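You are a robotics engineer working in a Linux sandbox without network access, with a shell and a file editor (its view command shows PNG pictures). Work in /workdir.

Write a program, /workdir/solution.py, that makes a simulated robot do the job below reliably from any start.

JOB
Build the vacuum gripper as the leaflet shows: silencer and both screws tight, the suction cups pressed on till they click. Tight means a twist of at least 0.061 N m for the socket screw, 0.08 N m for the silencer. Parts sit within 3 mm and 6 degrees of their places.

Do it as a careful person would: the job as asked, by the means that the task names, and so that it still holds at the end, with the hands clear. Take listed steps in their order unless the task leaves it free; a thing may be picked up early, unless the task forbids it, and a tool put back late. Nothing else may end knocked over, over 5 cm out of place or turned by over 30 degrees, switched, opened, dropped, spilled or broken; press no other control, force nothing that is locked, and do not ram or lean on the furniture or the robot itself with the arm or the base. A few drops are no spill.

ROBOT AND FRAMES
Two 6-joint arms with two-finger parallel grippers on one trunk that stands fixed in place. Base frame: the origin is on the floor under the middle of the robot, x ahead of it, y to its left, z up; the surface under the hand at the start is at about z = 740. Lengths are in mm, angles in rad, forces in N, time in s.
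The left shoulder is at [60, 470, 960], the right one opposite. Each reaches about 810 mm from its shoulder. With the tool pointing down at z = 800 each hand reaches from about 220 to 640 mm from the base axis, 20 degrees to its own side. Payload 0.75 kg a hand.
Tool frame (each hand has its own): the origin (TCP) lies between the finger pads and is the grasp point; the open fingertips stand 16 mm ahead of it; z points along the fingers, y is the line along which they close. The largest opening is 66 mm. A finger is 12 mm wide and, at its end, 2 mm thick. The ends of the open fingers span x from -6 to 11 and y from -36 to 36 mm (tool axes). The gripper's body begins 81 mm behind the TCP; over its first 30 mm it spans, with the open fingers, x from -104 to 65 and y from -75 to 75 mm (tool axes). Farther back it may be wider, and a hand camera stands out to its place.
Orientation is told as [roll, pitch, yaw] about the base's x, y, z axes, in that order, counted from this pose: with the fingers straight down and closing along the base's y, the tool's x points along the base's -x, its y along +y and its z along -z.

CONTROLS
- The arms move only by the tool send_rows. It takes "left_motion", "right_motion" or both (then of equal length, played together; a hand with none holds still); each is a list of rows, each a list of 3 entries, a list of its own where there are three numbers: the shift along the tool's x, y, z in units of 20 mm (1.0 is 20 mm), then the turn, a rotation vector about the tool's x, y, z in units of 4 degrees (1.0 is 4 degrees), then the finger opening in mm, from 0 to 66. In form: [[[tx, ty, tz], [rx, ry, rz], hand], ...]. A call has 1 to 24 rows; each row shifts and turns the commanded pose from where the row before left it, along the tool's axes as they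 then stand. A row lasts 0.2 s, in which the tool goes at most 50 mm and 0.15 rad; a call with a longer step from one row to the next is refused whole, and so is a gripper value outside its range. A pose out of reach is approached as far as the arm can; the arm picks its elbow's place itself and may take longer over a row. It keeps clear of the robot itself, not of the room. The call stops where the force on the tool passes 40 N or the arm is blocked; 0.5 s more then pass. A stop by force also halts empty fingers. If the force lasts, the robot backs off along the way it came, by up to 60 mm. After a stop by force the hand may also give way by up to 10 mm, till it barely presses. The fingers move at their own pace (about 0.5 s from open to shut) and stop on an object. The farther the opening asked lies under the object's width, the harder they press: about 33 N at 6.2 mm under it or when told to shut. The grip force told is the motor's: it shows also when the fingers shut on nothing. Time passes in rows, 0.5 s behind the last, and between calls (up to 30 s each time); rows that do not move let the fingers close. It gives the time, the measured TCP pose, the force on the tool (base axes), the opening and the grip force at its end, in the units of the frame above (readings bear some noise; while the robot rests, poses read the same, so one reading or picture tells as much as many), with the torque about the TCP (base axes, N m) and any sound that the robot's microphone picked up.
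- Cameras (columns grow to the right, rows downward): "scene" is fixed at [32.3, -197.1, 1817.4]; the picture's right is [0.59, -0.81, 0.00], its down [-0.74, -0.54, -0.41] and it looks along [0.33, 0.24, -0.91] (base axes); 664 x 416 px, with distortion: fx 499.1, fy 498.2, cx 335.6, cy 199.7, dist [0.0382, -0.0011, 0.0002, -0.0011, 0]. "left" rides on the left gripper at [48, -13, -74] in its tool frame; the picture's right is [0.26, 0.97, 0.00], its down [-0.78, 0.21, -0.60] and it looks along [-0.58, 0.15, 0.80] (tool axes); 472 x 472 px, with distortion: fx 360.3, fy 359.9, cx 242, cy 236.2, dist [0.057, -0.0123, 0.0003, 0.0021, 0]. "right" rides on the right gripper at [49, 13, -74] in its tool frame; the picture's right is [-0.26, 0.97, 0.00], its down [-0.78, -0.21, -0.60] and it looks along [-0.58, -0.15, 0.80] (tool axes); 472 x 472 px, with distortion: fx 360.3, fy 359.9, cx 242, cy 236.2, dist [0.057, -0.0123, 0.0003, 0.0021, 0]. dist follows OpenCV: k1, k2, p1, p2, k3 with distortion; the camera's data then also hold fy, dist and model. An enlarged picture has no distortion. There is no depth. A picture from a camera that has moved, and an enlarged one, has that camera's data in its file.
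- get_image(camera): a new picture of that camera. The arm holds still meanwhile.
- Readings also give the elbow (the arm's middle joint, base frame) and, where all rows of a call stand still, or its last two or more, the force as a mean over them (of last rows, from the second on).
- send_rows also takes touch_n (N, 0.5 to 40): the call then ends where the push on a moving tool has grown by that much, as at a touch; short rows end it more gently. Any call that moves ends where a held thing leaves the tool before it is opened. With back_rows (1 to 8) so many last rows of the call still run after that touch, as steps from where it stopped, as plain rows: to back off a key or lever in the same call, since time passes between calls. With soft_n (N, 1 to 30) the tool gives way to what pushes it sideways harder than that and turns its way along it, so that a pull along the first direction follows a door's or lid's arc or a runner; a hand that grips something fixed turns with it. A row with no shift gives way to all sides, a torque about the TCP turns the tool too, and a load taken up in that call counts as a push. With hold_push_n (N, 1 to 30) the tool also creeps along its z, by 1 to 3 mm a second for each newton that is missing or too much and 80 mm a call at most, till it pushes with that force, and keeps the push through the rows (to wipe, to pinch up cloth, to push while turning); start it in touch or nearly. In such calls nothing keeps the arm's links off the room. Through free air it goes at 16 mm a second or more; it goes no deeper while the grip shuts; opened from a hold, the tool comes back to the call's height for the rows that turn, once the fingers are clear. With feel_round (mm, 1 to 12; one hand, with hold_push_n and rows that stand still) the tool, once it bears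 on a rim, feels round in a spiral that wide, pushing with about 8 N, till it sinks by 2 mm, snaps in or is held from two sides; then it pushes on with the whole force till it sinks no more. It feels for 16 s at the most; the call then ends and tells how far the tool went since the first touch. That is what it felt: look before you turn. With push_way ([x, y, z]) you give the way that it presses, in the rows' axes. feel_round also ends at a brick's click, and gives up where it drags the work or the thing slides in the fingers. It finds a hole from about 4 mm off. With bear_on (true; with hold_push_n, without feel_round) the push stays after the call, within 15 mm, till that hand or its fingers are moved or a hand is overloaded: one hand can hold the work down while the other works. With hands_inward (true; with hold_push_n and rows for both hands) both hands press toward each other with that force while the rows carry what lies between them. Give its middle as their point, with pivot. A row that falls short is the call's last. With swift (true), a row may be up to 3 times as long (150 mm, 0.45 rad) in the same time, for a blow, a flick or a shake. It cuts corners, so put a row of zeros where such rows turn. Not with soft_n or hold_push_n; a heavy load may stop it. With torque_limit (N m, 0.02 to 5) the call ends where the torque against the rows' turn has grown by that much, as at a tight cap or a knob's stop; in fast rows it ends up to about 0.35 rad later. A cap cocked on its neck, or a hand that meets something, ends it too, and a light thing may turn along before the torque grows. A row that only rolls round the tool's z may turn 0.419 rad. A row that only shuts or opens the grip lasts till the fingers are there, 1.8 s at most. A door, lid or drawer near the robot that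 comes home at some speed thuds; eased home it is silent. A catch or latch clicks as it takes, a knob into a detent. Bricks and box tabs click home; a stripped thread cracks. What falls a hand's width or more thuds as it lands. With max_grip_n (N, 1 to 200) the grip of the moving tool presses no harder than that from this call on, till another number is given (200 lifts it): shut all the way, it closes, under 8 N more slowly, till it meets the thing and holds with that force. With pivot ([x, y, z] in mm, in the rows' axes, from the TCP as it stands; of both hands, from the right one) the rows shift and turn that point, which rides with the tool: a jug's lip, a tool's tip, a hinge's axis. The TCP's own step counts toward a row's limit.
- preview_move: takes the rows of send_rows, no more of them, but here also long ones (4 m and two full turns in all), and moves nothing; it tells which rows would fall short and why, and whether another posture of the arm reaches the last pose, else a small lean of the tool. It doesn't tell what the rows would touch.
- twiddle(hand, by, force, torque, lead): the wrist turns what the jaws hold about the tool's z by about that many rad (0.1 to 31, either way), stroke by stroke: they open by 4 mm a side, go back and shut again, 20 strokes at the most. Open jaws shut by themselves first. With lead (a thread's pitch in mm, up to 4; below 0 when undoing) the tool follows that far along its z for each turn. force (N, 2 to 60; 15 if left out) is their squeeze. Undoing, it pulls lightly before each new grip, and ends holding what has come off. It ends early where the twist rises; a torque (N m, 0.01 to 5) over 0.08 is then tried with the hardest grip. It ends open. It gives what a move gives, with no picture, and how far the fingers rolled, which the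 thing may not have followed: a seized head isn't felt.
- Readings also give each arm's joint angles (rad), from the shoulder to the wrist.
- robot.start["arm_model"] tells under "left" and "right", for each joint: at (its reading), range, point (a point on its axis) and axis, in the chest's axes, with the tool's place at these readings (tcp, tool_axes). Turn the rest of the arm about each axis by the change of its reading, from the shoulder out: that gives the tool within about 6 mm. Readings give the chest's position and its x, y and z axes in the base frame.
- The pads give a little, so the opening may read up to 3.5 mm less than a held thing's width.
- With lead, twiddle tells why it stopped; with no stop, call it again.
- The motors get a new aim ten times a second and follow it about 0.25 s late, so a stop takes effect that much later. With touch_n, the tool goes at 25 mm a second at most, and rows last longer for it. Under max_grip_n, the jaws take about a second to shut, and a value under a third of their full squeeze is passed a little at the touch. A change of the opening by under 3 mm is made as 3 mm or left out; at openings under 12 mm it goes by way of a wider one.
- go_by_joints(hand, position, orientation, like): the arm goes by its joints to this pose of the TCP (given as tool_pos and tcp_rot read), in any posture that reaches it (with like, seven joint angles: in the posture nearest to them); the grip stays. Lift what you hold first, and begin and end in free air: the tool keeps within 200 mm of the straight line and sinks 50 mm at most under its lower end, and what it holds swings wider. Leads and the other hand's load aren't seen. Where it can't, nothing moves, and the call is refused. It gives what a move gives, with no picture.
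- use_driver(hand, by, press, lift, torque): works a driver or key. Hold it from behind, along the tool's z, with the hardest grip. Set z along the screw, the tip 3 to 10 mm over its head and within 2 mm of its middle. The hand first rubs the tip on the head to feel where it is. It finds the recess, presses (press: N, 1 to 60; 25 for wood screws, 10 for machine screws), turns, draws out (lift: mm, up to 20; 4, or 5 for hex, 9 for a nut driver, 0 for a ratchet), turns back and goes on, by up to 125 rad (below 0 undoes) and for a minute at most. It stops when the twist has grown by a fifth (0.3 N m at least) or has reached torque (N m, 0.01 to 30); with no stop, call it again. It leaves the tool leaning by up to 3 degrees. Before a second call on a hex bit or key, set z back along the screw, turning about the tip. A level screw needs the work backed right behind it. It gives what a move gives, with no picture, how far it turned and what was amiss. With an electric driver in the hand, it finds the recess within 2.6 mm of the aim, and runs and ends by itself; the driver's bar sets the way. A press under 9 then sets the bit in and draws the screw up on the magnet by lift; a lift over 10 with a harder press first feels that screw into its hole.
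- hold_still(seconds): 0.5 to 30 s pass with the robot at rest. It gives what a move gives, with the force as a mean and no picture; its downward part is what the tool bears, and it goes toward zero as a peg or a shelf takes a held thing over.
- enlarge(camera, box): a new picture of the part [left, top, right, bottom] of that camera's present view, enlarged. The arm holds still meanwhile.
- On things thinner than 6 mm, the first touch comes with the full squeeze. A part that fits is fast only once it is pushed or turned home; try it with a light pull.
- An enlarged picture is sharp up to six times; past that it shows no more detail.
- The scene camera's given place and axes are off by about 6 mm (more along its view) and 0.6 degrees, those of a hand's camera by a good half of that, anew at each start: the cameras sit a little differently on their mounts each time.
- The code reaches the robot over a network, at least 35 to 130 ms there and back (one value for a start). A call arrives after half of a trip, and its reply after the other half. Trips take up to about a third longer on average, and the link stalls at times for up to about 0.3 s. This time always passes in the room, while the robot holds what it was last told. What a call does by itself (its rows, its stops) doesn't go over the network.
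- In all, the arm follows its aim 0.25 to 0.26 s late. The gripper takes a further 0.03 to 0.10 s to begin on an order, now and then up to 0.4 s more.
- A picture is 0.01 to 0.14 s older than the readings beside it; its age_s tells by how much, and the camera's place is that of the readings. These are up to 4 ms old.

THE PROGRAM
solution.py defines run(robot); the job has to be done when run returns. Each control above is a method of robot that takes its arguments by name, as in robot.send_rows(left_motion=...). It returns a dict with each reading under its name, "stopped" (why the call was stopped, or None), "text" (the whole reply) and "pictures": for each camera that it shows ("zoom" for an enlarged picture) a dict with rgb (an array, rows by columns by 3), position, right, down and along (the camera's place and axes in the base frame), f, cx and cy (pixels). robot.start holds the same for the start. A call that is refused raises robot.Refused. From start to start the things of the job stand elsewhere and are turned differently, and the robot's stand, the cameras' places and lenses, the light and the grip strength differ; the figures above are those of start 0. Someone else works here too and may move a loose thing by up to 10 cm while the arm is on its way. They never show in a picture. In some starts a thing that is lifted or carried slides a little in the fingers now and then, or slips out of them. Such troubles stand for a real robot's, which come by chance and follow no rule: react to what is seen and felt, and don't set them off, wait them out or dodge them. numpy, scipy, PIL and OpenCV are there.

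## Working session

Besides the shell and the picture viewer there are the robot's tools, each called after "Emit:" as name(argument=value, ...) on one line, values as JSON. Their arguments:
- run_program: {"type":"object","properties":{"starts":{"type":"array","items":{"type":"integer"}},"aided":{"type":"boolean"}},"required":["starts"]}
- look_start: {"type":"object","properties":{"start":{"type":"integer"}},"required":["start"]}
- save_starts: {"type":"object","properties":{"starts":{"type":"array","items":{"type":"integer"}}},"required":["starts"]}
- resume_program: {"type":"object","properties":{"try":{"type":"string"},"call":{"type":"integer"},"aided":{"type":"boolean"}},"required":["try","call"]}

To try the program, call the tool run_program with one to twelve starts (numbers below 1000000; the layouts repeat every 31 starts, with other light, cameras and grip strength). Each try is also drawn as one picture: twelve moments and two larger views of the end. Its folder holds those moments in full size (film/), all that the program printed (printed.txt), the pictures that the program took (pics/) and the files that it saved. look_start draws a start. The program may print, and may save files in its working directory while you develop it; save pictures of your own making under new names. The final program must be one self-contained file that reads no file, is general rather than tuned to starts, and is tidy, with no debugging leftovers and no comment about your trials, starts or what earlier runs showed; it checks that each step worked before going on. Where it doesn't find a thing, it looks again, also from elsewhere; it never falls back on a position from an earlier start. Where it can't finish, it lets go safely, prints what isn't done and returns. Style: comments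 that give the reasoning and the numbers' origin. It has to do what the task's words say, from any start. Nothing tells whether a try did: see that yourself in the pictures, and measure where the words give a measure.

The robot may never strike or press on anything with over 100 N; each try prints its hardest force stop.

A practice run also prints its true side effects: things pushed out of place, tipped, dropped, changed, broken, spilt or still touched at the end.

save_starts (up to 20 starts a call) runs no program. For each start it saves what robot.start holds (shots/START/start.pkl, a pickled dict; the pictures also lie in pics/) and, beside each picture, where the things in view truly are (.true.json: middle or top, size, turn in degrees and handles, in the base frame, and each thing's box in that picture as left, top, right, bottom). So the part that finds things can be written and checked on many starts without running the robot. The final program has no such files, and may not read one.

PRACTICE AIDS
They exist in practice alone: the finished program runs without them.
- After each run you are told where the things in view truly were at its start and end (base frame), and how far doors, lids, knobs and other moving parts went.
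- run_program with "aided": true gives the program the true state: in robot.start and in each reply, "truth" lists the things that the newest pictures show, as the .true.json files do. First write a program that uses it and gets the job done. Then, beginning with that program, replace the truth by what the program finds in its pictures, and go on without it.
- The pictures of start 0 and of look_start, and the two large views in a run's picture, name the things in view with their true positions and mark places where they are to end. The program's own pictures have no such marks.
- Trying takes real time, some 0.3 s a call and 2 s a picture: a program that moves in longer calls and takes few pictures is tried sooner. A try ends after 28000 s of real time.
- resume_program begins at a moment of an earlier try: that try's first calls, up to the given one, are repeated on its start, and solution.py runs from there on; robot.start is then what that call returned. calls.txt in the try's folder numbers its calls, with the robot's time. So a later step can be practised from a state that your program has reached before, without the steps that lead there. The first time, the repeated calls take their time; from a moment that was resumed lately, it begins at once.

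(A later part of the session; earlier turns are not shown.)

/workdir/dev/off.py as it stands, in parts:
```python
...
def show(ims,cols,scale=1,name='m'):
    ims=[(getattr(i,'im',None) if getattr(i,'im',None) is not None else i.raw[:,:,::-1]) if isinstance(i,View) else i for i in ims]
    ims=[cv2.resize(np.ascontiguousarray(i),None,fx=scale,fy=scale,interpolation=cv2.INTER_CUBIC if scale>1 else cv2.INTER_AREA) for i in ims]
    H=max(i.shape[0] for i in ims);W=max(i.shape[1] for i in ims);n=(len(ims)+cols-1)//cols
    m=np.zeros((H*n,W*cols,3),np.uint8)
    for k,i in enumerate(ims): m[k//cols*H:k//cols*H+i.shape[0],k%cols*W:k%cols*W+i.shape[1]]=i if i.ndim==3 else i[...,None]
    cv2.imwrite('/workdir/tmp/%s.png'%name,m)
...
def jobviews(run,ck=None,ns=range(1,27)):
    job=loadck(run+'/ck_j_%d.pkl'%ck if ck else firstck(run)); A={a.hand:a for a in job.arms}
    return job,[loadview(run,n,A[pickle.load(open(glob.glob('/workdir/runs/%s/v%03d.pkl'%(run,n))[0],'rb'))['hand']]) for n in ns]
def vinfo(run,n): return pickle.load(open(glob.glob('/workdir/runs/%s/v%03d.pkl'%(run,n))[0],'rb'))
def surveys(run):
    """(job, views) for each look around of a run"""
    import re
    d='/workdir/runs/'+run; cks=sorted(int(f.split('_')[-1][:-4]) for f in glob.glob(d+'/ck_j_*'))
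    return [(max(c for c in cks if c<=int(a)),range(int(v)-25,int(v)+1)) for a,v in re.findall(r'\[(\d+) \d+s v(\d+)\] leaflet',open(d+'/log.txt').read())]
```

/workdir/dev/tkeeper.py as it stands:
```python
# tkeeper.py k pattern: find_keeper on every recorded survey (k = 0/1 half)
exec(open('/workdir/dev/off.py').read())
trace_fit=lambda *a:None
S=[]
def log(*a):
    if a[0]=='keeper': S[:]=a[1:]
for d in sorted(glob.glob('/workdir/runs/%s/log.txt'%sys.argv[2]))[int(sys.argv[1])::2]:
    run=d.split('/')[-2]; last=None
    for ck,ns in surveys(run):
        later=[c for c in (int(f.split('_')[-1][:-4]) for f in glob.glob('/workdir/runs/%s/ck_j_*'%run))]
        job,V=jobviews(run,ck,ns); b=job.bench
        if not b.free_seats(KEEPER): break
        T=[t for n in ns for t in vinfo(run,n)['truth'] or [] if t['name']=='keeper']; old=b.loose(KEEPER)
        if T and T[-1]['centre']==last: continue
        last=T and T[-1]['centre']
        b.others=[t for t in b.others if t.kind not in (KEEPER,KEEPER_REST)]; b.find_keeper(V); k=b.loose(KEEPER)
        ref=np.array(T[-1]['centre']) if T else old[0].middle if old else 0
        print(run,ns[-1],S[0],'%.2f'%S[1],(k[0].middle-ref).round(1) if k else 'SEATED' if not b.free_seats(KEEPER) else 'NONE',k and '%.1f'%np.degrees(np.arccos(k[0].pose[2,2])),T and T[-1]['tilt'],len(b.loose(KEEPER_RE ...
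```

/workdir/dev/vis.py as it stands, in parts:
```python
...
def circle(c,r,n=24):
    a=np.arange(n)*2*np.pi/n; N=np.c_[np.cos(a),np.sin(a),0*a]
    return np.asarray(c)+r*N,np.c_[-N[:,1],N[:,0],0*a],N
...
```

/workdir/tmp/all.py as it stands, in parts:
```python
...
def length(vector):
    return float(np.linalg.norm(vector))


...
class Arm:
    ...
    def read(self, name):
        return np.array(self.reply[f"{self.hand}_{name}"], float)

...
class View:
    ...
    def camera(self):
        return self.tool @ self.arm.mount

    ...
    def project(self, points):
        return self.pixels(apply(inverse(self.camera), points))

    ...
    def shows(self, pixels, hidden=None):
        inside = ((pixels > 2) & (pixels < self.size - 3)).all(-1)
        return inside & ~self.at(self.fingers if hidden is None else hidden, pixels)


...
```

```bash
cd /workdir && export OMP_NUM_THREADS=1; (timeout 1200 python3 dev/tkeeper.py 0 '03[012]*' > tmp/k0.txt 2>&1; timeout 1200 python3 dev/tkeeper.py 1 '03[012]*' > tmp/k1.txt 2>&1) & cd /workdir; cat src/80_job.py; cat src/50_survey.py
```

```text
# ---------------------------------------------------------------------------------------------
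# The job
# ---------------------------------------------------------------------------------------------

PATIENCE = 12  # steps without progress; moving parts out of corners and turning them over takes some


class Job:
    def __init__(self, robot):
        self.arms = left, right = [Arm(robot, hand) for hand in SIDE]
        left.other, right.other = right, left
        self.bench = None
        self.tight = []
        self.surveys = 0
        self.unsure = False  # whether things may have moved since the last look around

    def get_bearings(self):
        views = []
        self.arms[1].swing([parked("right")], rest=0)
        for arm in self.arms:
            own = survey(arm)
            arm.swing([parked(arm.hand)], rest=0)
            balance_on_table(arm, own)
            views += own
        self.bench = Bench(toward_ejector(calibrate(self.arms, views), views))
        self.bench.map_out(views)
        self.unsure = any(self.bench.missing(kind) for kind in SEATINGS)

    def look_around(self):
        """Map the bench anew, each time from other places."""
        self.surveys += 1
        views = []
        for arm in self.arms:
            park(arm, self.bench)
        for arm in self.arms:
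            arm.grip = OPEN
            views += survey(arm, aside=0.15 * np.sin(2 * self.surveys))
            for pose in calibration_poses(arm, self.bench.body.pose):
                arm.swing([pose])
                views.append(arm.look())
            arm.swing([parked(arm.hand)], rest=0)
        self.bench.map_out(views)
        self.unsure = False

    def step(self):
        """Do the next thing in the leaflet's order; tell whether there was one."""
        if self.bench is None:
            self.get_bearings()
            return True
        bench = self.bench
        for kind in SEATINGS:
            if seats := bench.free_seats(kind):
                if self.unsure or not bench.loose(kind):
                    self.look_around()
                move = next_move(self.arms, bench, seats)
                carry(bench, move, move.goal in seats)
                return True
            for part in bench.fitted:
                if part.kind is kind and kind in THREADS and part not in self.tight:
                    tighten(self.arms, bench, part)
                    self.tight.append(part)
                    return True
        return False

    def left_to_do(self):
        fitted = self.bench.fitted if self.bench else []
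        steps = [f"tighten a {part.kind.name}" for part in fitted
                 if part.kind in THREADS and part not in self.tight]
        for kind, seating in SEATINGS.items():
            lacking = len(seating.mouths) - sum(part.kind is kind for part in fitted)
            steps += [f"fit a {kind.name}", f"tighten a {kind.name}"][:1 + (kind in THREADS)] * lacking
        return steps

    def work(self):
        """Take step after step, for as long as one in several gets the job further."""
        in_vain, fewest = 0, len(self.left_to_do())
        while in_vain < PATIENCE:
            try:
                trace_step(self)  #DEV
                if not self.step():
                    return
            except Moved as trouble:
                print(f"Looking again: {trouble}.")
                log('TROUBLE', trouble)  #DEV
                self.unsure = any(self.bench.missing(kind) for kind in SEATINGS)
            except Trouble as trouble:
                print(f"Trying anew: {trouble}.")
                log('TROUBLE', trouble)  #DEV
                self.unsure = True
                for arm in self.arms:
                    persist(back_off, arm)
            left = len(self.left_to_do())
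            in_vain, fewest = (0, left) if left < fewest else (in_vain + 1, fewest)


def persist(action, *arguments):
    """Repeat a move that gets stopped on its way, a few times at most."""
    for _ in range(3):
        with contextlib.suppress(Trouble):
            action(*arguments)
            return


def back_off(arm):
    """Open a hand that is down among the things, and draw it out."""
    arm.held = None
    if arm.grip == 0:
        arm.set_grip(min(arm.opening + 8, OPEN))
    if arm.pose[2, 3] < TABLE + 160:
        arm.line(backed(arm.pose))


def run(robot):
    job = Job(robot)
    job.work()
    for arm in job.arms if job.bench else []:
        persist(park, arm, job.bench)
    steps = job.left_to_do()
    print(f"Not done: {', '.join(steps)}." if steps else "The vacuum gripper is built.")
# ---------------------------------------------------------------------------------------------
# Looking over the bench
# ---------------------------------------------------------------------------------------------

# Radius from the shoulder, angle toward the bench's middle, and the tool's tilt. The upper half of
# each picture is free of the fingers; these halves cover the bench from 170 to 830 mm out.
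SURVEY = ((390, 1.15, 0.0), (410, 0.65, 0.0), (520, 0.8, 0.2), (520, 0.25, 0.2), (400, 0.05, 0.0),
          (260, -0.05, -0.3), (260, 0.55, -0.3), (280, 1.1, -0.3))
HIGH = 1050.0  # a TCP height at which the fingers pass over everything, the leaflet included


def polar_pose(hand, radius, inward, tilt, z=HIGH):
    heading = -SIDE[hand] * inward
    place = shoulder(hand) + about_z(heading) @ (radius, 0, 0)
    return frame(tool_turn(heading, tilt), (place[0], place[1], z))


def parked(hand):
    return polar_pose(hand, 300, 0.1, 0.0)


def facing(arm, eye, target):
    """The tool pose that has its camera at eye, and the target above the fingers in the picture."""
    sight = arm.mount[:3, :3] @ unit((0, -0.3, 1))  # in the tool's axes
    way = unit(target - eye)
    tilt = np.arccos(min(-way[2] / np.hypot(sight[0], sight[2]), 1)) - np.arctan2(-sight[0], sight[2])
    turn = tool_turn(bearing(way) - bearing(tool_turn(0, tilt) @ sight), tilt)
    return frame(turn, eye - turn @ arm.mount[:3, 3])


def calibration_poses(arm, body):
    """Poses that show the body from unlike postures, so that the joints' offsets come apart."""
    target, base = body[:3, 3], shoulder(arm.hand)
    away = (target - base)[:2]
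    for around, short, z in ((0.42, 170, 1000), (0.12, 290, 985), (-0.36, 170, 1000),
                             (-0.2, 100, 1080), (0.1, 110, 1010)):
        radius = np.clip(length(away) - short, 230, 470)
        eye = base + about_z(bearing(away) + SIDE[arm.hand] * around) @ (radius, 0, 0)
        yield facing(arm, np.array([max(eye[0], 190), eye[1], z]), target)


def survey(arm, aside=0.0):
    views = []
    for radius, inward, tilt in SURVEY:
        arm.swing([polar_pose(arm.hand, radius, inward + aside, tilt)])
        views.append(arm.look())
    return views


def balance_on_table(arm, views):
    """Take out the camera's colour cast: the green mat, which fills the pictures, is the reference."""
    upper = np.concatenate([view.raw[:140:4, ::4].reshape(-1, 3) for view in views]) + 1.0
    ratios = np.log(upper / upper[:, 1:2])
    greenish = ratios[ratios[:, 0] + ratios[:, 2] < -0.2]
    arm.white_balance = np.float32((0.76, 1.0, 0.84) / np.exp(np.median(greenish, 0)))


def calibrate(arms, views):
    """Calibrate both arms on the body, and return its pose. The new pictures join the views."""
    found = [(view, *seen) for view in views if (seen := spot_body(view))]
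    if not found:
        raise Trouble("the blue body is nowhere to be seen")
    view, _, in_camera = max(found, key=lambda item: item[1].count / length(item[2][:3, 3]))
    yaw = bearing((view.camera @ in_camera)[:3, 0])
    middle = view.on_level(view.pixels(in_camera[:3, 3]), BODY_TOP)
    calibration = Calibration(arms, frame(about_z(yaw), middle))
    for sighting in found:
        calibration.add(*sighting)
    for arm in arms:
        tips = fingertips_in_camera([view for view in views if view.arm is arm])
        if tips is not None:
            calibration.fingertips[arm] = tips
    calibration.solve()
    for arm in arms:
        for pose in calibration_poses(arm, calibration.body):
            arm.swing([pose])
            known = any(sighting[0] is arm for sighting in calibration.sightings)
            view = arm.look(calibration.body[:3, 3], 125 if known else 170)
            if seen := spot_body(view):
                calibration.add(view, *seen)
                if not known:
                    calibration.solve()
            log('cal view', seen and (seen[0].count, seen[0].share))  #DEV
            views.append(view)
        arm.swing([parked(arm.hand)], rest=0)
    calibration.solve()
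    return calibration.body


def toward_ejector(body, views):
    """The body's top looks the same after half a turn, but at one end the ejector hides the mat."""
    def mat_in_its_place(pose):
        spots = apply(pose, lattice((85, 125), (-10, 10), (-10, -10), 5))
        return sum(view.at(view.masks["mat"], pixels[view.shows(pixels)]).sum()
                   for view in views for pixels in [view.project(spots)])

    log('mat at ends', [mat_in_its_place(p) for p in (body, body @ frame(about_z(np.pi)))])  #DEV
    return min(body, body @ frame(about_z(np.pi)), key=mat_in_its_place)
```

```bash
cd /workdir && cat src/70_handle.py; sed -n 30,80p dev/off.py
```

```text
# ---------------------------------------------------------------------------------------------
# Fetching a part
# ---------------------------------------------------------------------------------------------


class Moved(Trouble):
    """Things are no longer where they were seen."""


def climb(hand, pose, height):
    """Poses straight up from this one, but drawn in where the reach ends, and tilted where the
    wrist's range does."""
    poses, limit = [pose], max(stretch(hand, pose), 575)
    steps = int(np.ceil((height - 1 - pose[2, 3]) / 40))
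    for z in np.linspace(pose[2, 3], height, max(steps, 0) + 1)[1:]:
        pose = raised(pose, z - pose[2, 3])
        while stretch(hand, pose) > limit + 4:
            wrist = apply(pose, -HAND * UP)
            pose = shifted(pose, 2 * unit((shoulder(hand) - wrist) * (1, 1, 0)))
        pose = forward(hand, np.clip(backward(hand, pose), JOINT_LOW, JOINT_HIGH))
        poses.append(pose)
    return poses


def travel(arm, bench, target, rest=1):
    """Go up, over and down to a pose in the open, at the lowest height that leaves room."""
    points = hand_points(round(max(arm.grip, arm.opening)))
    if arm.held:
        points = np.r_[points, arm.held.points]

    def risk(height):
        up, down = climb(arm.hand, arm.pose, height), climb(arm.hand, target, height)[::-1]
        over = np.linspace(backward(arm.hand, up[-1]), backward(arm.hand, down[0]), 25)
        room = min(gaps(arm, forward(arm.hand, q), points, bench.things).min() for q in over)
        return max(35 - room, 0) + height / 100, [up, down[:1], down]

    _, legs = min(map(risk, (TABLE, 880, 930, 990, HIGH)), key=first)
    arm.swing(*[leg for leg in legs if len(leg) > 1 or leg is legs[1]], rest=rest)


def park(arm, bench):
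    if length(arm.pose[:3, 3] - parked(arm.hand)[:3, 3]) > 30:
        travel(arm, bench, parked(arm.hand), rest=0)


def sight(part, view, covers):
    """The pose of a resting part as a close picture has it, or None if it is not about there."""
    kind = part.kind
    seen = inverse(view.camera) @ part.pose
    outline = part.outline(seen, covers)
    if len(outline) < 0.25 * len(kind.outline(seen)):
        return None if is_gone(part, [view]) else part.pose
    seen = best_shift(view, kind.plane(view), view.fingers, outline, seen, 7)
    found = Thing(kind, view.camera @ seen)
    reaches = (5, 3, 2, 1, 0.6) if kind is KEEPER else (2, 1.2, 0.6)
    fit = fit_resting(found, [view], reaches, (3, 3, 3), covers)
    score = 1 if kind is SCREW else likeness(found, [view])
    if kind is not KEEPER:
        # A small part's size tells its distance poorly; its height is known better than that.
        ray, doubt = unit(found.middle - view.camera[:3, 3]), np.array([4, 4, 1.2])
        slide = (part.middle - found.middle) @ (ray / doubt**2) / length(ray / doubt) ** 2
        found.pose = shifted(found.pose, slide * ray)
    log('sight', found.middle - part.middle, fit.x, fit.count, '%.2f %.2f' % (fit.share, score), true_of(kind, found.middle))  #DEV
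    if fit.share > 0.4 and score > 0.5 and length(found.middle - part.middle) < 9:
        return found.pose
    return None


def close_look(arm, part):
    return arm.look() if part.kind is KEEPER else arm.look(part.middle, 32)


def pick(bench, move):
    arm, part = move.arm, move.part
    hold = inverse(move.pick) @ part.pose
    park(arm.other, bench)
    arm.grip = move.grasp.opening
    travel(arm, bench, backed(move.pick))
    close, wide = close_look(arm, part), arm.look()
    if bench.take_stock([wide]):
        raise Moved("something has been moved")
    pose = sight(part, close, bench.besides(part))
    if pose is not None:
        part.pose, move.pick = pose, pose @ inverse(hold)
    elif all(length(part.middle - place) > 6 for place in bench.doubted):
        # If the next look around finds it here again, that outweighs one close picture.
        bench.doubted.append(part.middle)
        bench.forget(part)
        bench.take_stock([wide])
        raise Moved(f"the {part.kind.name} is not where it was seen")
    arm.settle(backed(move.pick), 2.0, 3.0)
    arm.line(move.pick)
    arm.settle(move.pick, 0.7, 0.8)
    log('at grasp', apply(inverse(arm.pose), move.pick[:3, 3]))  #DEV
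    if length((arm.pose - move.pick)[:3, 3]) > 3.5:
        raise Trouble(f"the hand did not get to the {part.kind.name}")
    arm.set_grip(0)
    log('width', arm.opening, arm.read('gripper_force'), apply(inverse(arm.pose), move.pick[:3, 3]))  #DEV
    bench.forget(part)
    if not move.grasp.is_firm(arm):
        raise Trouble(f"the fingers missed the {part.kind.name}")
    # The fingers have centred the part between them and squared it with their faces.
    miss = inverse(arm.pose) @ move.pick
    arm.held = Thing(part.kind, frame(about_y(miss[0, 2]), miss[:3, 3] * (1, 0, 1)) @ hold)
    arm.line(raised(arm.pose, STAND_OFF))


def check_hold(arm, view):
    """Correct the held part's pose: it can slide between the pads and swivel about their normal."""
    kind, pad = arm.held.kind, np.array([PAD_X, 0, TIP - 6])
    # A cup's bellows are squeezed oval.
    squeezed = frame(np.diag([1, min(arm.opening / 27.8, 1) if kind is CUP else 1, 1]))
    tool, in_camera, plane = view.tool @ squeezed, inverse(arm.mount) @ squeezed, kind.plane(view)

    def slipped(hold, x):
        return frame(turn_by(x[3:]), pad + x[:3]) @ shifted(hold, -pad)

    def refined(hold, slide, swivel):
        fit, _ = fit_part(kind, [view], lambda x: tool @ slipped(hold, x),
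                          (slide, 0.3 + 3 * abs(lean), slide, 0.005 + abs(lean) / 6, swivel, 0.005),
                          (4, 2.5, 1.5, 0.8))
        return fit, slipped(hold, fit.x)

    def swivelled(angle):
        turned = slipped(hold, np.array([0, 0, 0, 0, angle, 0]))
        if kind is SCREW:
            return refined(turned, 1.0, 0.05)  # its small head cannot slide far without falling out
        seen = in_camera @ turned
        seen = best_shift(view, plane, view.fingers, kind.outline(seen), seen, 14, in_camera[:3, ::2].T)
        return refined(np.linalg.inv(in_camera) @ seen, 2.0, 0.1)

    def merit(find):
        return find[0].count * find[0].share ** 3

    # Fingers that lean across a part may have squared it with their faces, or partly so.
    lean = np.arcsin(arm.held.pose[1, 2])
    squaring = lean * unit(np.cross((0, 1, 0), arm.held.pose[:3, 2]))
    fit, hold = max((refined(slipped(arm.held.pose, np.r_[0, 0, 0, share * squaring]), 0.7, 0.02)
                     for share in np.linspace(0, 1, 1 + round(abs(lean) / 0.12))), key=merit)
    trace_hold(arm, view, fit, hold)  #DEV
    if fit.share < 0.8:
        widest = 0.56 if kind is SCREW else 1.6
        rival, pose = max(map(swivelled, np.linspace(-widest, widest, 17)), key=merit)
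        trace_hold(arm, view, rival, pose)  #DEV
        # Mostly the part sits as it was taken, so another pose has to be clearly better; the more
        # so for a screw, whose faint edges are easily mistaken.
        least = 0.75 if kind is SCREW else np.clip(fit.share + 0.3, 0.5, 0.65)
        if rival.share > least and rival.count > fit.count + 8 and merit([rival]) > 2 * merit([fit]):
            arm.held.pose = pose
            return
    if fit.share > 0.5:
        arm.held.pose = hold


def look_at_held(move):
    """Make sure that the part is still held; tell whether it sits about as it did."""
    arm, before = move.arm, move.arm.held.pose
    if arm.is_empty:
        raise Trouble(f"the {move.part.kind.name} has slipped out of the fingers")
    middle = None if move.part.kind is KEEPER else apply(arm.pose, arm.held.middle)
    check_hold(arm, arm.look(middle, 30))
    slip = inverse(before) @ arm.held.pose
    return length(slip[:3, 3]) < 4 and length(turn_vector(slip[:3, :3])) < 0.1


def seeming_shift(bench, view):
    """How far off its place the body seems from this posture; aiming there cancels the arm's error."""
    top, held = next((part for part in bench.fitted if part.kind is KEEPER), bench.body), view.arm.held
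    covers = bench.besides(top) + ([Thing(held.kind, view.tool @ held.pose)] if held else [])
    fit, _ = fit_part(top.kind, [view], lambda x: shifted(top.pose, x), (1, 1, 0.5), (4, 2, 1), covers)
    log('body', fit.x, fit.count, '%.2f' % fit.share)  #DEV
    return fit.x * (fit.count > 25 and fit.share > 0.55)


def holding_at(arm, goal, near):
    """The tool pose, close to near, that has the held part at goal."""
    held = near @ arm.held.pose
    if arm.held.kind is KEEPER:
        turn = goal[:3, :3] @ about_z(np.pi * (goal[:3, 0] @ held[:3, 0] < 0))
    else:
        turn = turn_onto(held[:3, 2], goal[:3, 2]) @ held[:3, :3]
    return frame(turn, goal[:3, 3]) @ inverse(arm.held.pose)


def bring_over(bench, move, height):
    """Carry the held part to that height above its goal, and allow for how it has slipped."""
    for _ in range(3):
        travel(move.arm, bench, raised(holding_at(move.arm, move.goal.pose, move.put), height))
        if look_at_held(move):
            return
        move.aim_at(bench, [move.goal])
    raise Trouble(f"the {move.part.kind.name} keeps slipping in the fingers")


def let_go(move, may_roll=False):
    arm = move.arm
    arm.relax()
    arm.held = None
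    if may_roll:
        # The part comes to rest between the barely open fingers.
        arm.grip = move.grasp.width + 4
        arm.send([arm.aim] * 8)
    arm.set_grip(move.grasp.opening)
    arm.line(backed(arm.pose))


def set_down(bench, move):
    """Lower the held part until something bears it, and let go of it."""
    bring_over(bench, move, 25)
    arm = move.arm
    tool = holding_at(arm, move.goal.pose, arm.pose)
    sink(arm, hover(arm, tool), 6, [2])
    place = (arm.pose @ arm.held.pose)[:2, 3]
    let_go(move, may_roll=move.goal.pose[2, 2] < 0.9)
    return Thing(move.part.kind, frame(move.goal.pose[:3, :3], (*place, move.goal.pose[2, 3])))


# ---------------------------------------------------------------------------------------------
# Fitting a part
# ---------------------------------------------------------------------------------------------


def likeliest_offset(misses):
    """How far beside the aim a hole most likely is, after a part has met its rim at these offsets.

    The aim is good to about 1 mm, and a part slips in from about as far.
    """
    offsets = np.array(lattice((-4, 4), (-4, 4), (0, 0), 0.251))
    odds = 1 / (2 + (offsets**2).sum(1)) ** 2
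    for miss in misses:
        odds *= 1 - 0.9 * np.exp(-((offsets - miss)[:, :2] ** 2).sum(1) / 2)
    return offsets[odds.argmax()]


def hover(arm, tool, sideways=0.5):
    """Come to rest just above a pose; return the pose at its height straight below the tool."""
    arm.line(raised(tool, 3.5), pace=10)
    arm.settle(raised(tool, 3.5), sideways, 1.5)
    trace_hover(arm, tool)  #DEV
    return raised(arm.pose, tool[2, 3] - arm.pose[2, 3])


def sink(arm, mouth, depth, forces):
    """Lower the tool from a pose in small steps, pushing harder where it sticks; return how far."""
    sunk, clicks = -3.0, arm.held.kind is CUP and len(forces) > 1
    arm.sounds = ""
    for force in forces:
        if sunk < 3 and force > (2 if arm.held.kind is SCREW else 10):
            break  # on a rim, a hard push would only tip the part over in the fingers
        while True:
            before, step = sunk, 2.5 if sunk < 4 else 6
            arm.press(raised(mouth, -min(max(sunk, 0) + step, depth + 1)), force)
            sunk = mouth[2, 3] - arm.pose[2, 3]
            log('  sink', force, arm.pose[:3, 3] - mouth[:3, 3], arm.read('contact_force'), arm.opening)  #DEV
            is_stuck = sunk < before + 0.8
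            is_deep = sunk > (0.88 * depth if is_stuck else depth) - 0.5
            if "snap" in arm.sounds if clicks else is_deep:
                return sunk
            if is_stuck:
                break
    return sunk


def is_seated(bench, arm, part):
    """Look whether a part that was just let go of stays in its seat; in doubt, look from elsewhere."""
    if sight(part, close_look(arm, part), bench.things) is not None:
        return True
    views = []
    for pose in list(calibration_poses(arm, bench.body.pose))[:3]:
        travel(arm, bench, pose)
        views.append(arm.look(part.middle, 90))
    log('second look', likeness(part, views))  #DEV
    return likeness(part, views) > 0.5


def insert(bench, move):
    """Put the held part in its seat and let go of it."""
    arm, kind = move.arm, move.part.kind
    seating, misses = SEATINGS[kind], []
    for _ in range(15):
        bring_over(bench, move, seating.lies + 22)
        goal = shifted(move.goal.pose, seeming_shift(bench, arm.look()))
        aim = raised(holding_at(arm, goal, arm.pose), seating.lies)
        mouth = hover(arm, shifted(aim, likeliest_offset(misses)))
        sunk = sink(arm, mouth, seating.release, seating.forces)
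        if "snap" in arm.sounds if kind is CUP else sunk > 0.55 * seating.release:
            break
        misses.append((arm.pose @ arm.held.pose - goal)[:3, 3])
        log('MISS', misses[-1])  #DEV
        arm.line(raised(arm.pose, max(sunk, 0) + 8))
    else:
        raise Trouble(f"the {kind.name} did not go in")
    let_go(move)
    # A screw hardly shows against the keeper; the fingers feel for it when they come to turn it.
    if kind is not SCREW and not is_seated(bench, arm, Thing(kind, goal)):
        raise Trouble(f"the {kind.name} did not stay in its place")
    return move.goal


def deliver(bench, move, to_seat):
    stands_in_hole = move.part.kind is SCREW and move.goal.pose[2, 2] > 0.999
    part = insert(bench, move) if to_seat or stands_in_hole else set_down(bench, move)
    (bench.fitted.append if to_seat else bench.put_down)(part)


def put_back(bench, move):
    """Put down a part that did not get to its goal, if need be wherever there is room."""
    arm, kind = move.arm, move.part.kind
    places = [move.part] + standing_stops(bench, kind) + lying_stops(bench, kind)
    for _ in range(3):
        if arm.held and not arm.is_empty:
            with contextlib.suppress(Trouble):
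                arm.line(raised(arm.pose, 30))
                look_at_held(move)
                move.aim_at(bench, places + hanging_stops(bench, arm))
                places = [place for place in places if place is not move.goal]
                deliver(bench, move, to_seat=False)


def carry(bench, move, to_seat):
    try:
        pick(bench, move)
        deliver(bench, move, to_seat)
    except Moved:
        raise
    except Trouble:
        log('PUT BACK', sys.exc_info()[1]) if move.arm.held else 0  #DEV
        move.grasp.cost += 1.0  # so that the next try differs
        put_back(bench, move)
        raise


    return c,T,ns,V
def firstck(run):
    fs=glob.glob('/workdir/runs/%s/ck_j_*.pkl'%run); return min(fs,key=lambda f:int(f.split('_')[-1][:-4]))[len('/workdir/runs/'):]
def jobviews(run,ck=None,ns=range(1,27)):
    job=loadck(run+'/ck_j_%d.pkl'%ck if ck else firstck(run)); A={a.hand:a for a in job.arms}
    return job,[loadview(run,n,A[pickle.load(open(glob.glob('/workdir/runs/%s/v%03d.pkl'%(run,n))[0],'rb'))['hand']]) for n in ns]
def vinfo(run,n): return pickle.load(open(glob.glob('/workdir/runs/%s/v%03d.pkl'%(run,n))[0],'rb'))
def surveys(run):
    """(job, views) for each look around of a run"""
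    import re
    d='/workdir/runs/'+run; cks=sorted(int(f.split('_')[-1][:-4]) for f in glob.glob(d+'/ck_j_*'))
    return [(max(c for c in cks if c<=int(a)),range(int(v)-25,int(v)+1)) for a,v in re.findall(r'\[(\d+) \d+s v(\d+)\] leaflet',open(d+'/log.txt').read())]
```

```bash
cd /workdir && grep "MOVE\|TROUBLE\|MISS\|candidate\|INJECT\|leaflet" runs/034_start125/log.txt | cut -c1-200 | head -60; ls runs/034_start125 | head -20
```

```text
[57 80s v26] leaflet 0.36109746
[57 80s v26]   candidate suction cup [552.63 154.01 754.02] 1.0 0.9823230429832117
[57 80s v26]   candidate suction cup [ 270.45 -121.79  753.27] 1.0 0.9730070108142878
[57 80s v26]   candidate suction cup [ 341.53 -256.3   753.69] 1.0 0.9565393015627792
[57 80s v26]   candidate suction cup [568.62 -84.64 753.34] 1.0 0.9657729021057457
[57 80s v26]   candidate stem [496.14 259.18 766.  ] 1.0 0.9456869729761205
[57 80s v26]   candidate stem [484.59  23.62 765.81] 1.0 0.9243046164386848
[57 80s v26]   candidate stem [536.38 534.12 765.59] 1.0 0.8661575998607226
[57 80s v26]   candidate stem [427.99 509.98 765.36] 1.0 0.8857723625522309
[57 80s v26]   candidate silencer [422.51 142.03 749.5 ] 6.123233995736766e-17 0.2070759959833963
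[57 80s v26]   candidate silencer [441.88  79.57 749.5 ] 6.123233995736766e-17 0.2229347026316122
[57 80s v26]   candidate silencer [445.05  88.38 749.51] 6.123233995736766e-17 0.20239935443702303
[57 80s v26]   candidate silencer [385.4  147.72 811.01] 6.123233995736766e-17 0.20076092908485665
[57 80s v26]   candidate silencer [422.59 115.63 749.49] 6.123233995736766e-17 0.21525293598843867
[57 80s v26]   candidate silencer [431.48 169.85 749.54] 6.123233995736766e-17 0.23965748353759542
[57 80s v26]   candidate silencer [417.92 163.52 749.54] 6.123233995736766e-17 0.27399454781054994
[57 80s v26]   candidate silencer [407.6  153.35 760.48] -1.0 0.19290759056432047
[57 80s v26]   candidate silencer [ 695.47 -175.67  749.42] 6.123233995736766e-17 0.4281350839174224
[57 80s v26]   candidate silencer [589.43 297.64 760.23] 1.0 0.9067340259273117
[57 80s v26] MOVE silencer left [589. 298. 760.] -> [447.  36. 808.]  w 19 cost 0.1 pick 16/503 [ 0.   0.7 -0.1] put 16/531 [-0.   0.9  0.1]
[166 233s v34] MOVE stem left [485.  24. 766.] -> [481.  96. 812.]  w 12.5 cost 2.8 pick 16/567 [-0.1  1.   0.5] put 16/512 [ 0.   0.8 -0.1]
[176 254s v36] INJECT stem 8 15
[177 258s v36] TROUBLE injected drop
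[233 332s v62] leaflet 0.38291228
[233 332s v62]   candidate suction cup [552.73 153.39 753.64] 1.0 0.9774472632709202
[233 332s v62]   candidate suction cup [ 270.08 -121.66  753.56] 1.0 0.9755992362168715
[233 332s v62]   candidate suction cup [ 341.73 -255.45  753.73] 1.0 0.9459253333730157
[233 332s v62]   candidate suction cup [568.77 -84.52 753.6 ] 1.0 0.9232707558706817
[233 332s v62]   candidate stem [496.16 258.99 765.8 ] 1.0 0.93039539743729
[233 332s v62]   candidate stem [471.44  60.42 766.01] 1.0 0.0040562979150979405
[233 332s v62]   candidate stem [428.72 510.67 765.72] 1.0 0.8857585354923059
[233 332s v62]   candidate stem [472.65  62.68 766.04] 1.0 0.26097844646303464
[233 332s v62]   candidate stem [537.4  534.82 765.6 ] 1.0 0.8384305628763761
[233 332s v62] MOVE stem left [429. 511. 766.] -> [413. 200. 812.]  w 12.5 cost 0.4 pick 0/375 [-0.   0.7  0.1] put 0/452 [-0.   1.   0.1]
[253 374s v67] MOVE stem left [496. 259. 766.] -> [413.  96. 812.]  w 12.5 cost 0.4 pick 0/486 [-0.   1.  -1.1] put 0/522 [-0.   1.2  0. ]
[274 403s v72] MOVE stem left [537. 535. 766.] -> [481. 200. 812.]  w 12.5 cost 0.4 pick 0/485 [-0.   1.   0.1] put 0/508 [-0.   1.1 -0. ]
[292 430s v76] MISS [-0.55  0.11 15.01]
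[361 518s v105] leaflet 0.38167682
[361 518s v105]   candidate suction cup [552.37 153.89 753.79] 1.0 0.9796268640407702
[361 518s v105]   candidate suction cup [ 270.09 -122.59  753.89] 1.0 0.9479869499824756
[361 518s v105]   candidate suction cup [ 342.07 -255.67  753.63] 1.0 0.9516689108957037
[361 518s v105]   candidate suction cup [567.1  -85.88 753.56] 1.0 0.9574198342075964
[361 518s v105]   candidate stem [474.53  65.49 765.92] 1.0 0.23506987640171148
[361 518s v105]   candidate stem [472.33  61.37 765.98] 1.0 0.25368895425991983
[361 518s v105]   candidate stem [474.78  66.21 765.95] 1.0 0.2543809049534833
[361 518s v105] TROUBLE no stem is to be seen
[415 597s v131] leaflet 0.38271192
[415 597s v131]   candidate suction cup [552.34 153.84 753.82] 1.0 0.979390899791009
[415 597s v131]   candidate suction cup [ 270.48 -122.05  753.42] 1.0 0.9761499651986308
[415 597s v131]   candidate suction cup [ 341.98 -255.87  753.79] 1.0 0.9385818975094314
[415 597s v131]   candidate suction cup [568.95 -84.61 753.13] 1.0 0.9683394108311929
[415 597s v131]   candidate stem [473.61  64.35 765.94] 1.0 0.22470965990149372
[415 597s v131]   candidate stem [472.33  60.86 765.98] 1.0 0.2513315083896763
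[415 597s v131]   candidate stem [474.84  72.3  748.49] -0.13917310096006535 0.3012497457252533
[415 597s v131] TROUBLE no stem is to be seen
[469 677s v157] leaflet 0.38279232
[469 677s v157]   candidate suction cup [552.45 153.63 753.94] 1.0 0.9778081450455081
[469 677s v157]   candidate suction cup [ 270.27 -121.81  753.7 ] 1.0 0.981040307343426
[469 677s v157]   candidate suction cup [ 341.45 -255.23  753.65] 1.0 0.9132280693131002
[469 677s v157]   candidate suction cup [568.46 -84.41 753.54] 1.0 0.9369380971224937
calls.txt
ck_j_166.pkl
ck_j_178.pkl
ck_j_253.pkl
ck_j_274.pkl
ck_j_306.pkl
ck_j_361.pkl
ck_j_415.pkl
ck_j_469.pkl
ck_j_523.pkl
ck_j_57.pkl
ck_j_577.pkl
ck_j_82.pkl
film
film.png
log.txt
o001.jpg
o002.jpg
o003.jpg
o005.jpg
```

```bash
cd /workdir && cat > tmp/t51.py <<'E'
exec(open('/workdir/dev/off.py').read())
run='034_start125'
job,V=jobviews(run,*surveys(run)[2]); b=job.bench
T=[t for n in surveys(run)[2][1] for t in vinfo(run,n)['truth'] or [] if 'stem' in t['name']]
print({(t['name'],tuple(t['centre']),t.get('tilt')) for t in T})
p=np.array([473,64,766.])
W=[v for v in V if v.shows(v.project(p))]
W=sorted(W,key=lambda v:length(v.camera[:3,3]-p))
ims=[]
for v in W[:12]:
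    im=v.raw[:,:,::-1].copy(); px=v.project(p); cv2.circle(im,tuple(int(x) for x in px),25,(0,0,255),1); ims.append(im)
show(ims,4,0.8)
E
OMP_NUM_THREADS=1 python3 tmp/t51.py
```

```text
{('stem board', (360.0, 420.0, 751.0), 0), ('brass stem', (411.0, 98.0, 812.0), 0), ('brass stem', (479.0, 202.0, 812.0), 0), ('brass stem', (411.0, 202.0, 812.0), 0), ('brass stem', (471.0, 66.0, 765.0), 157)}
```

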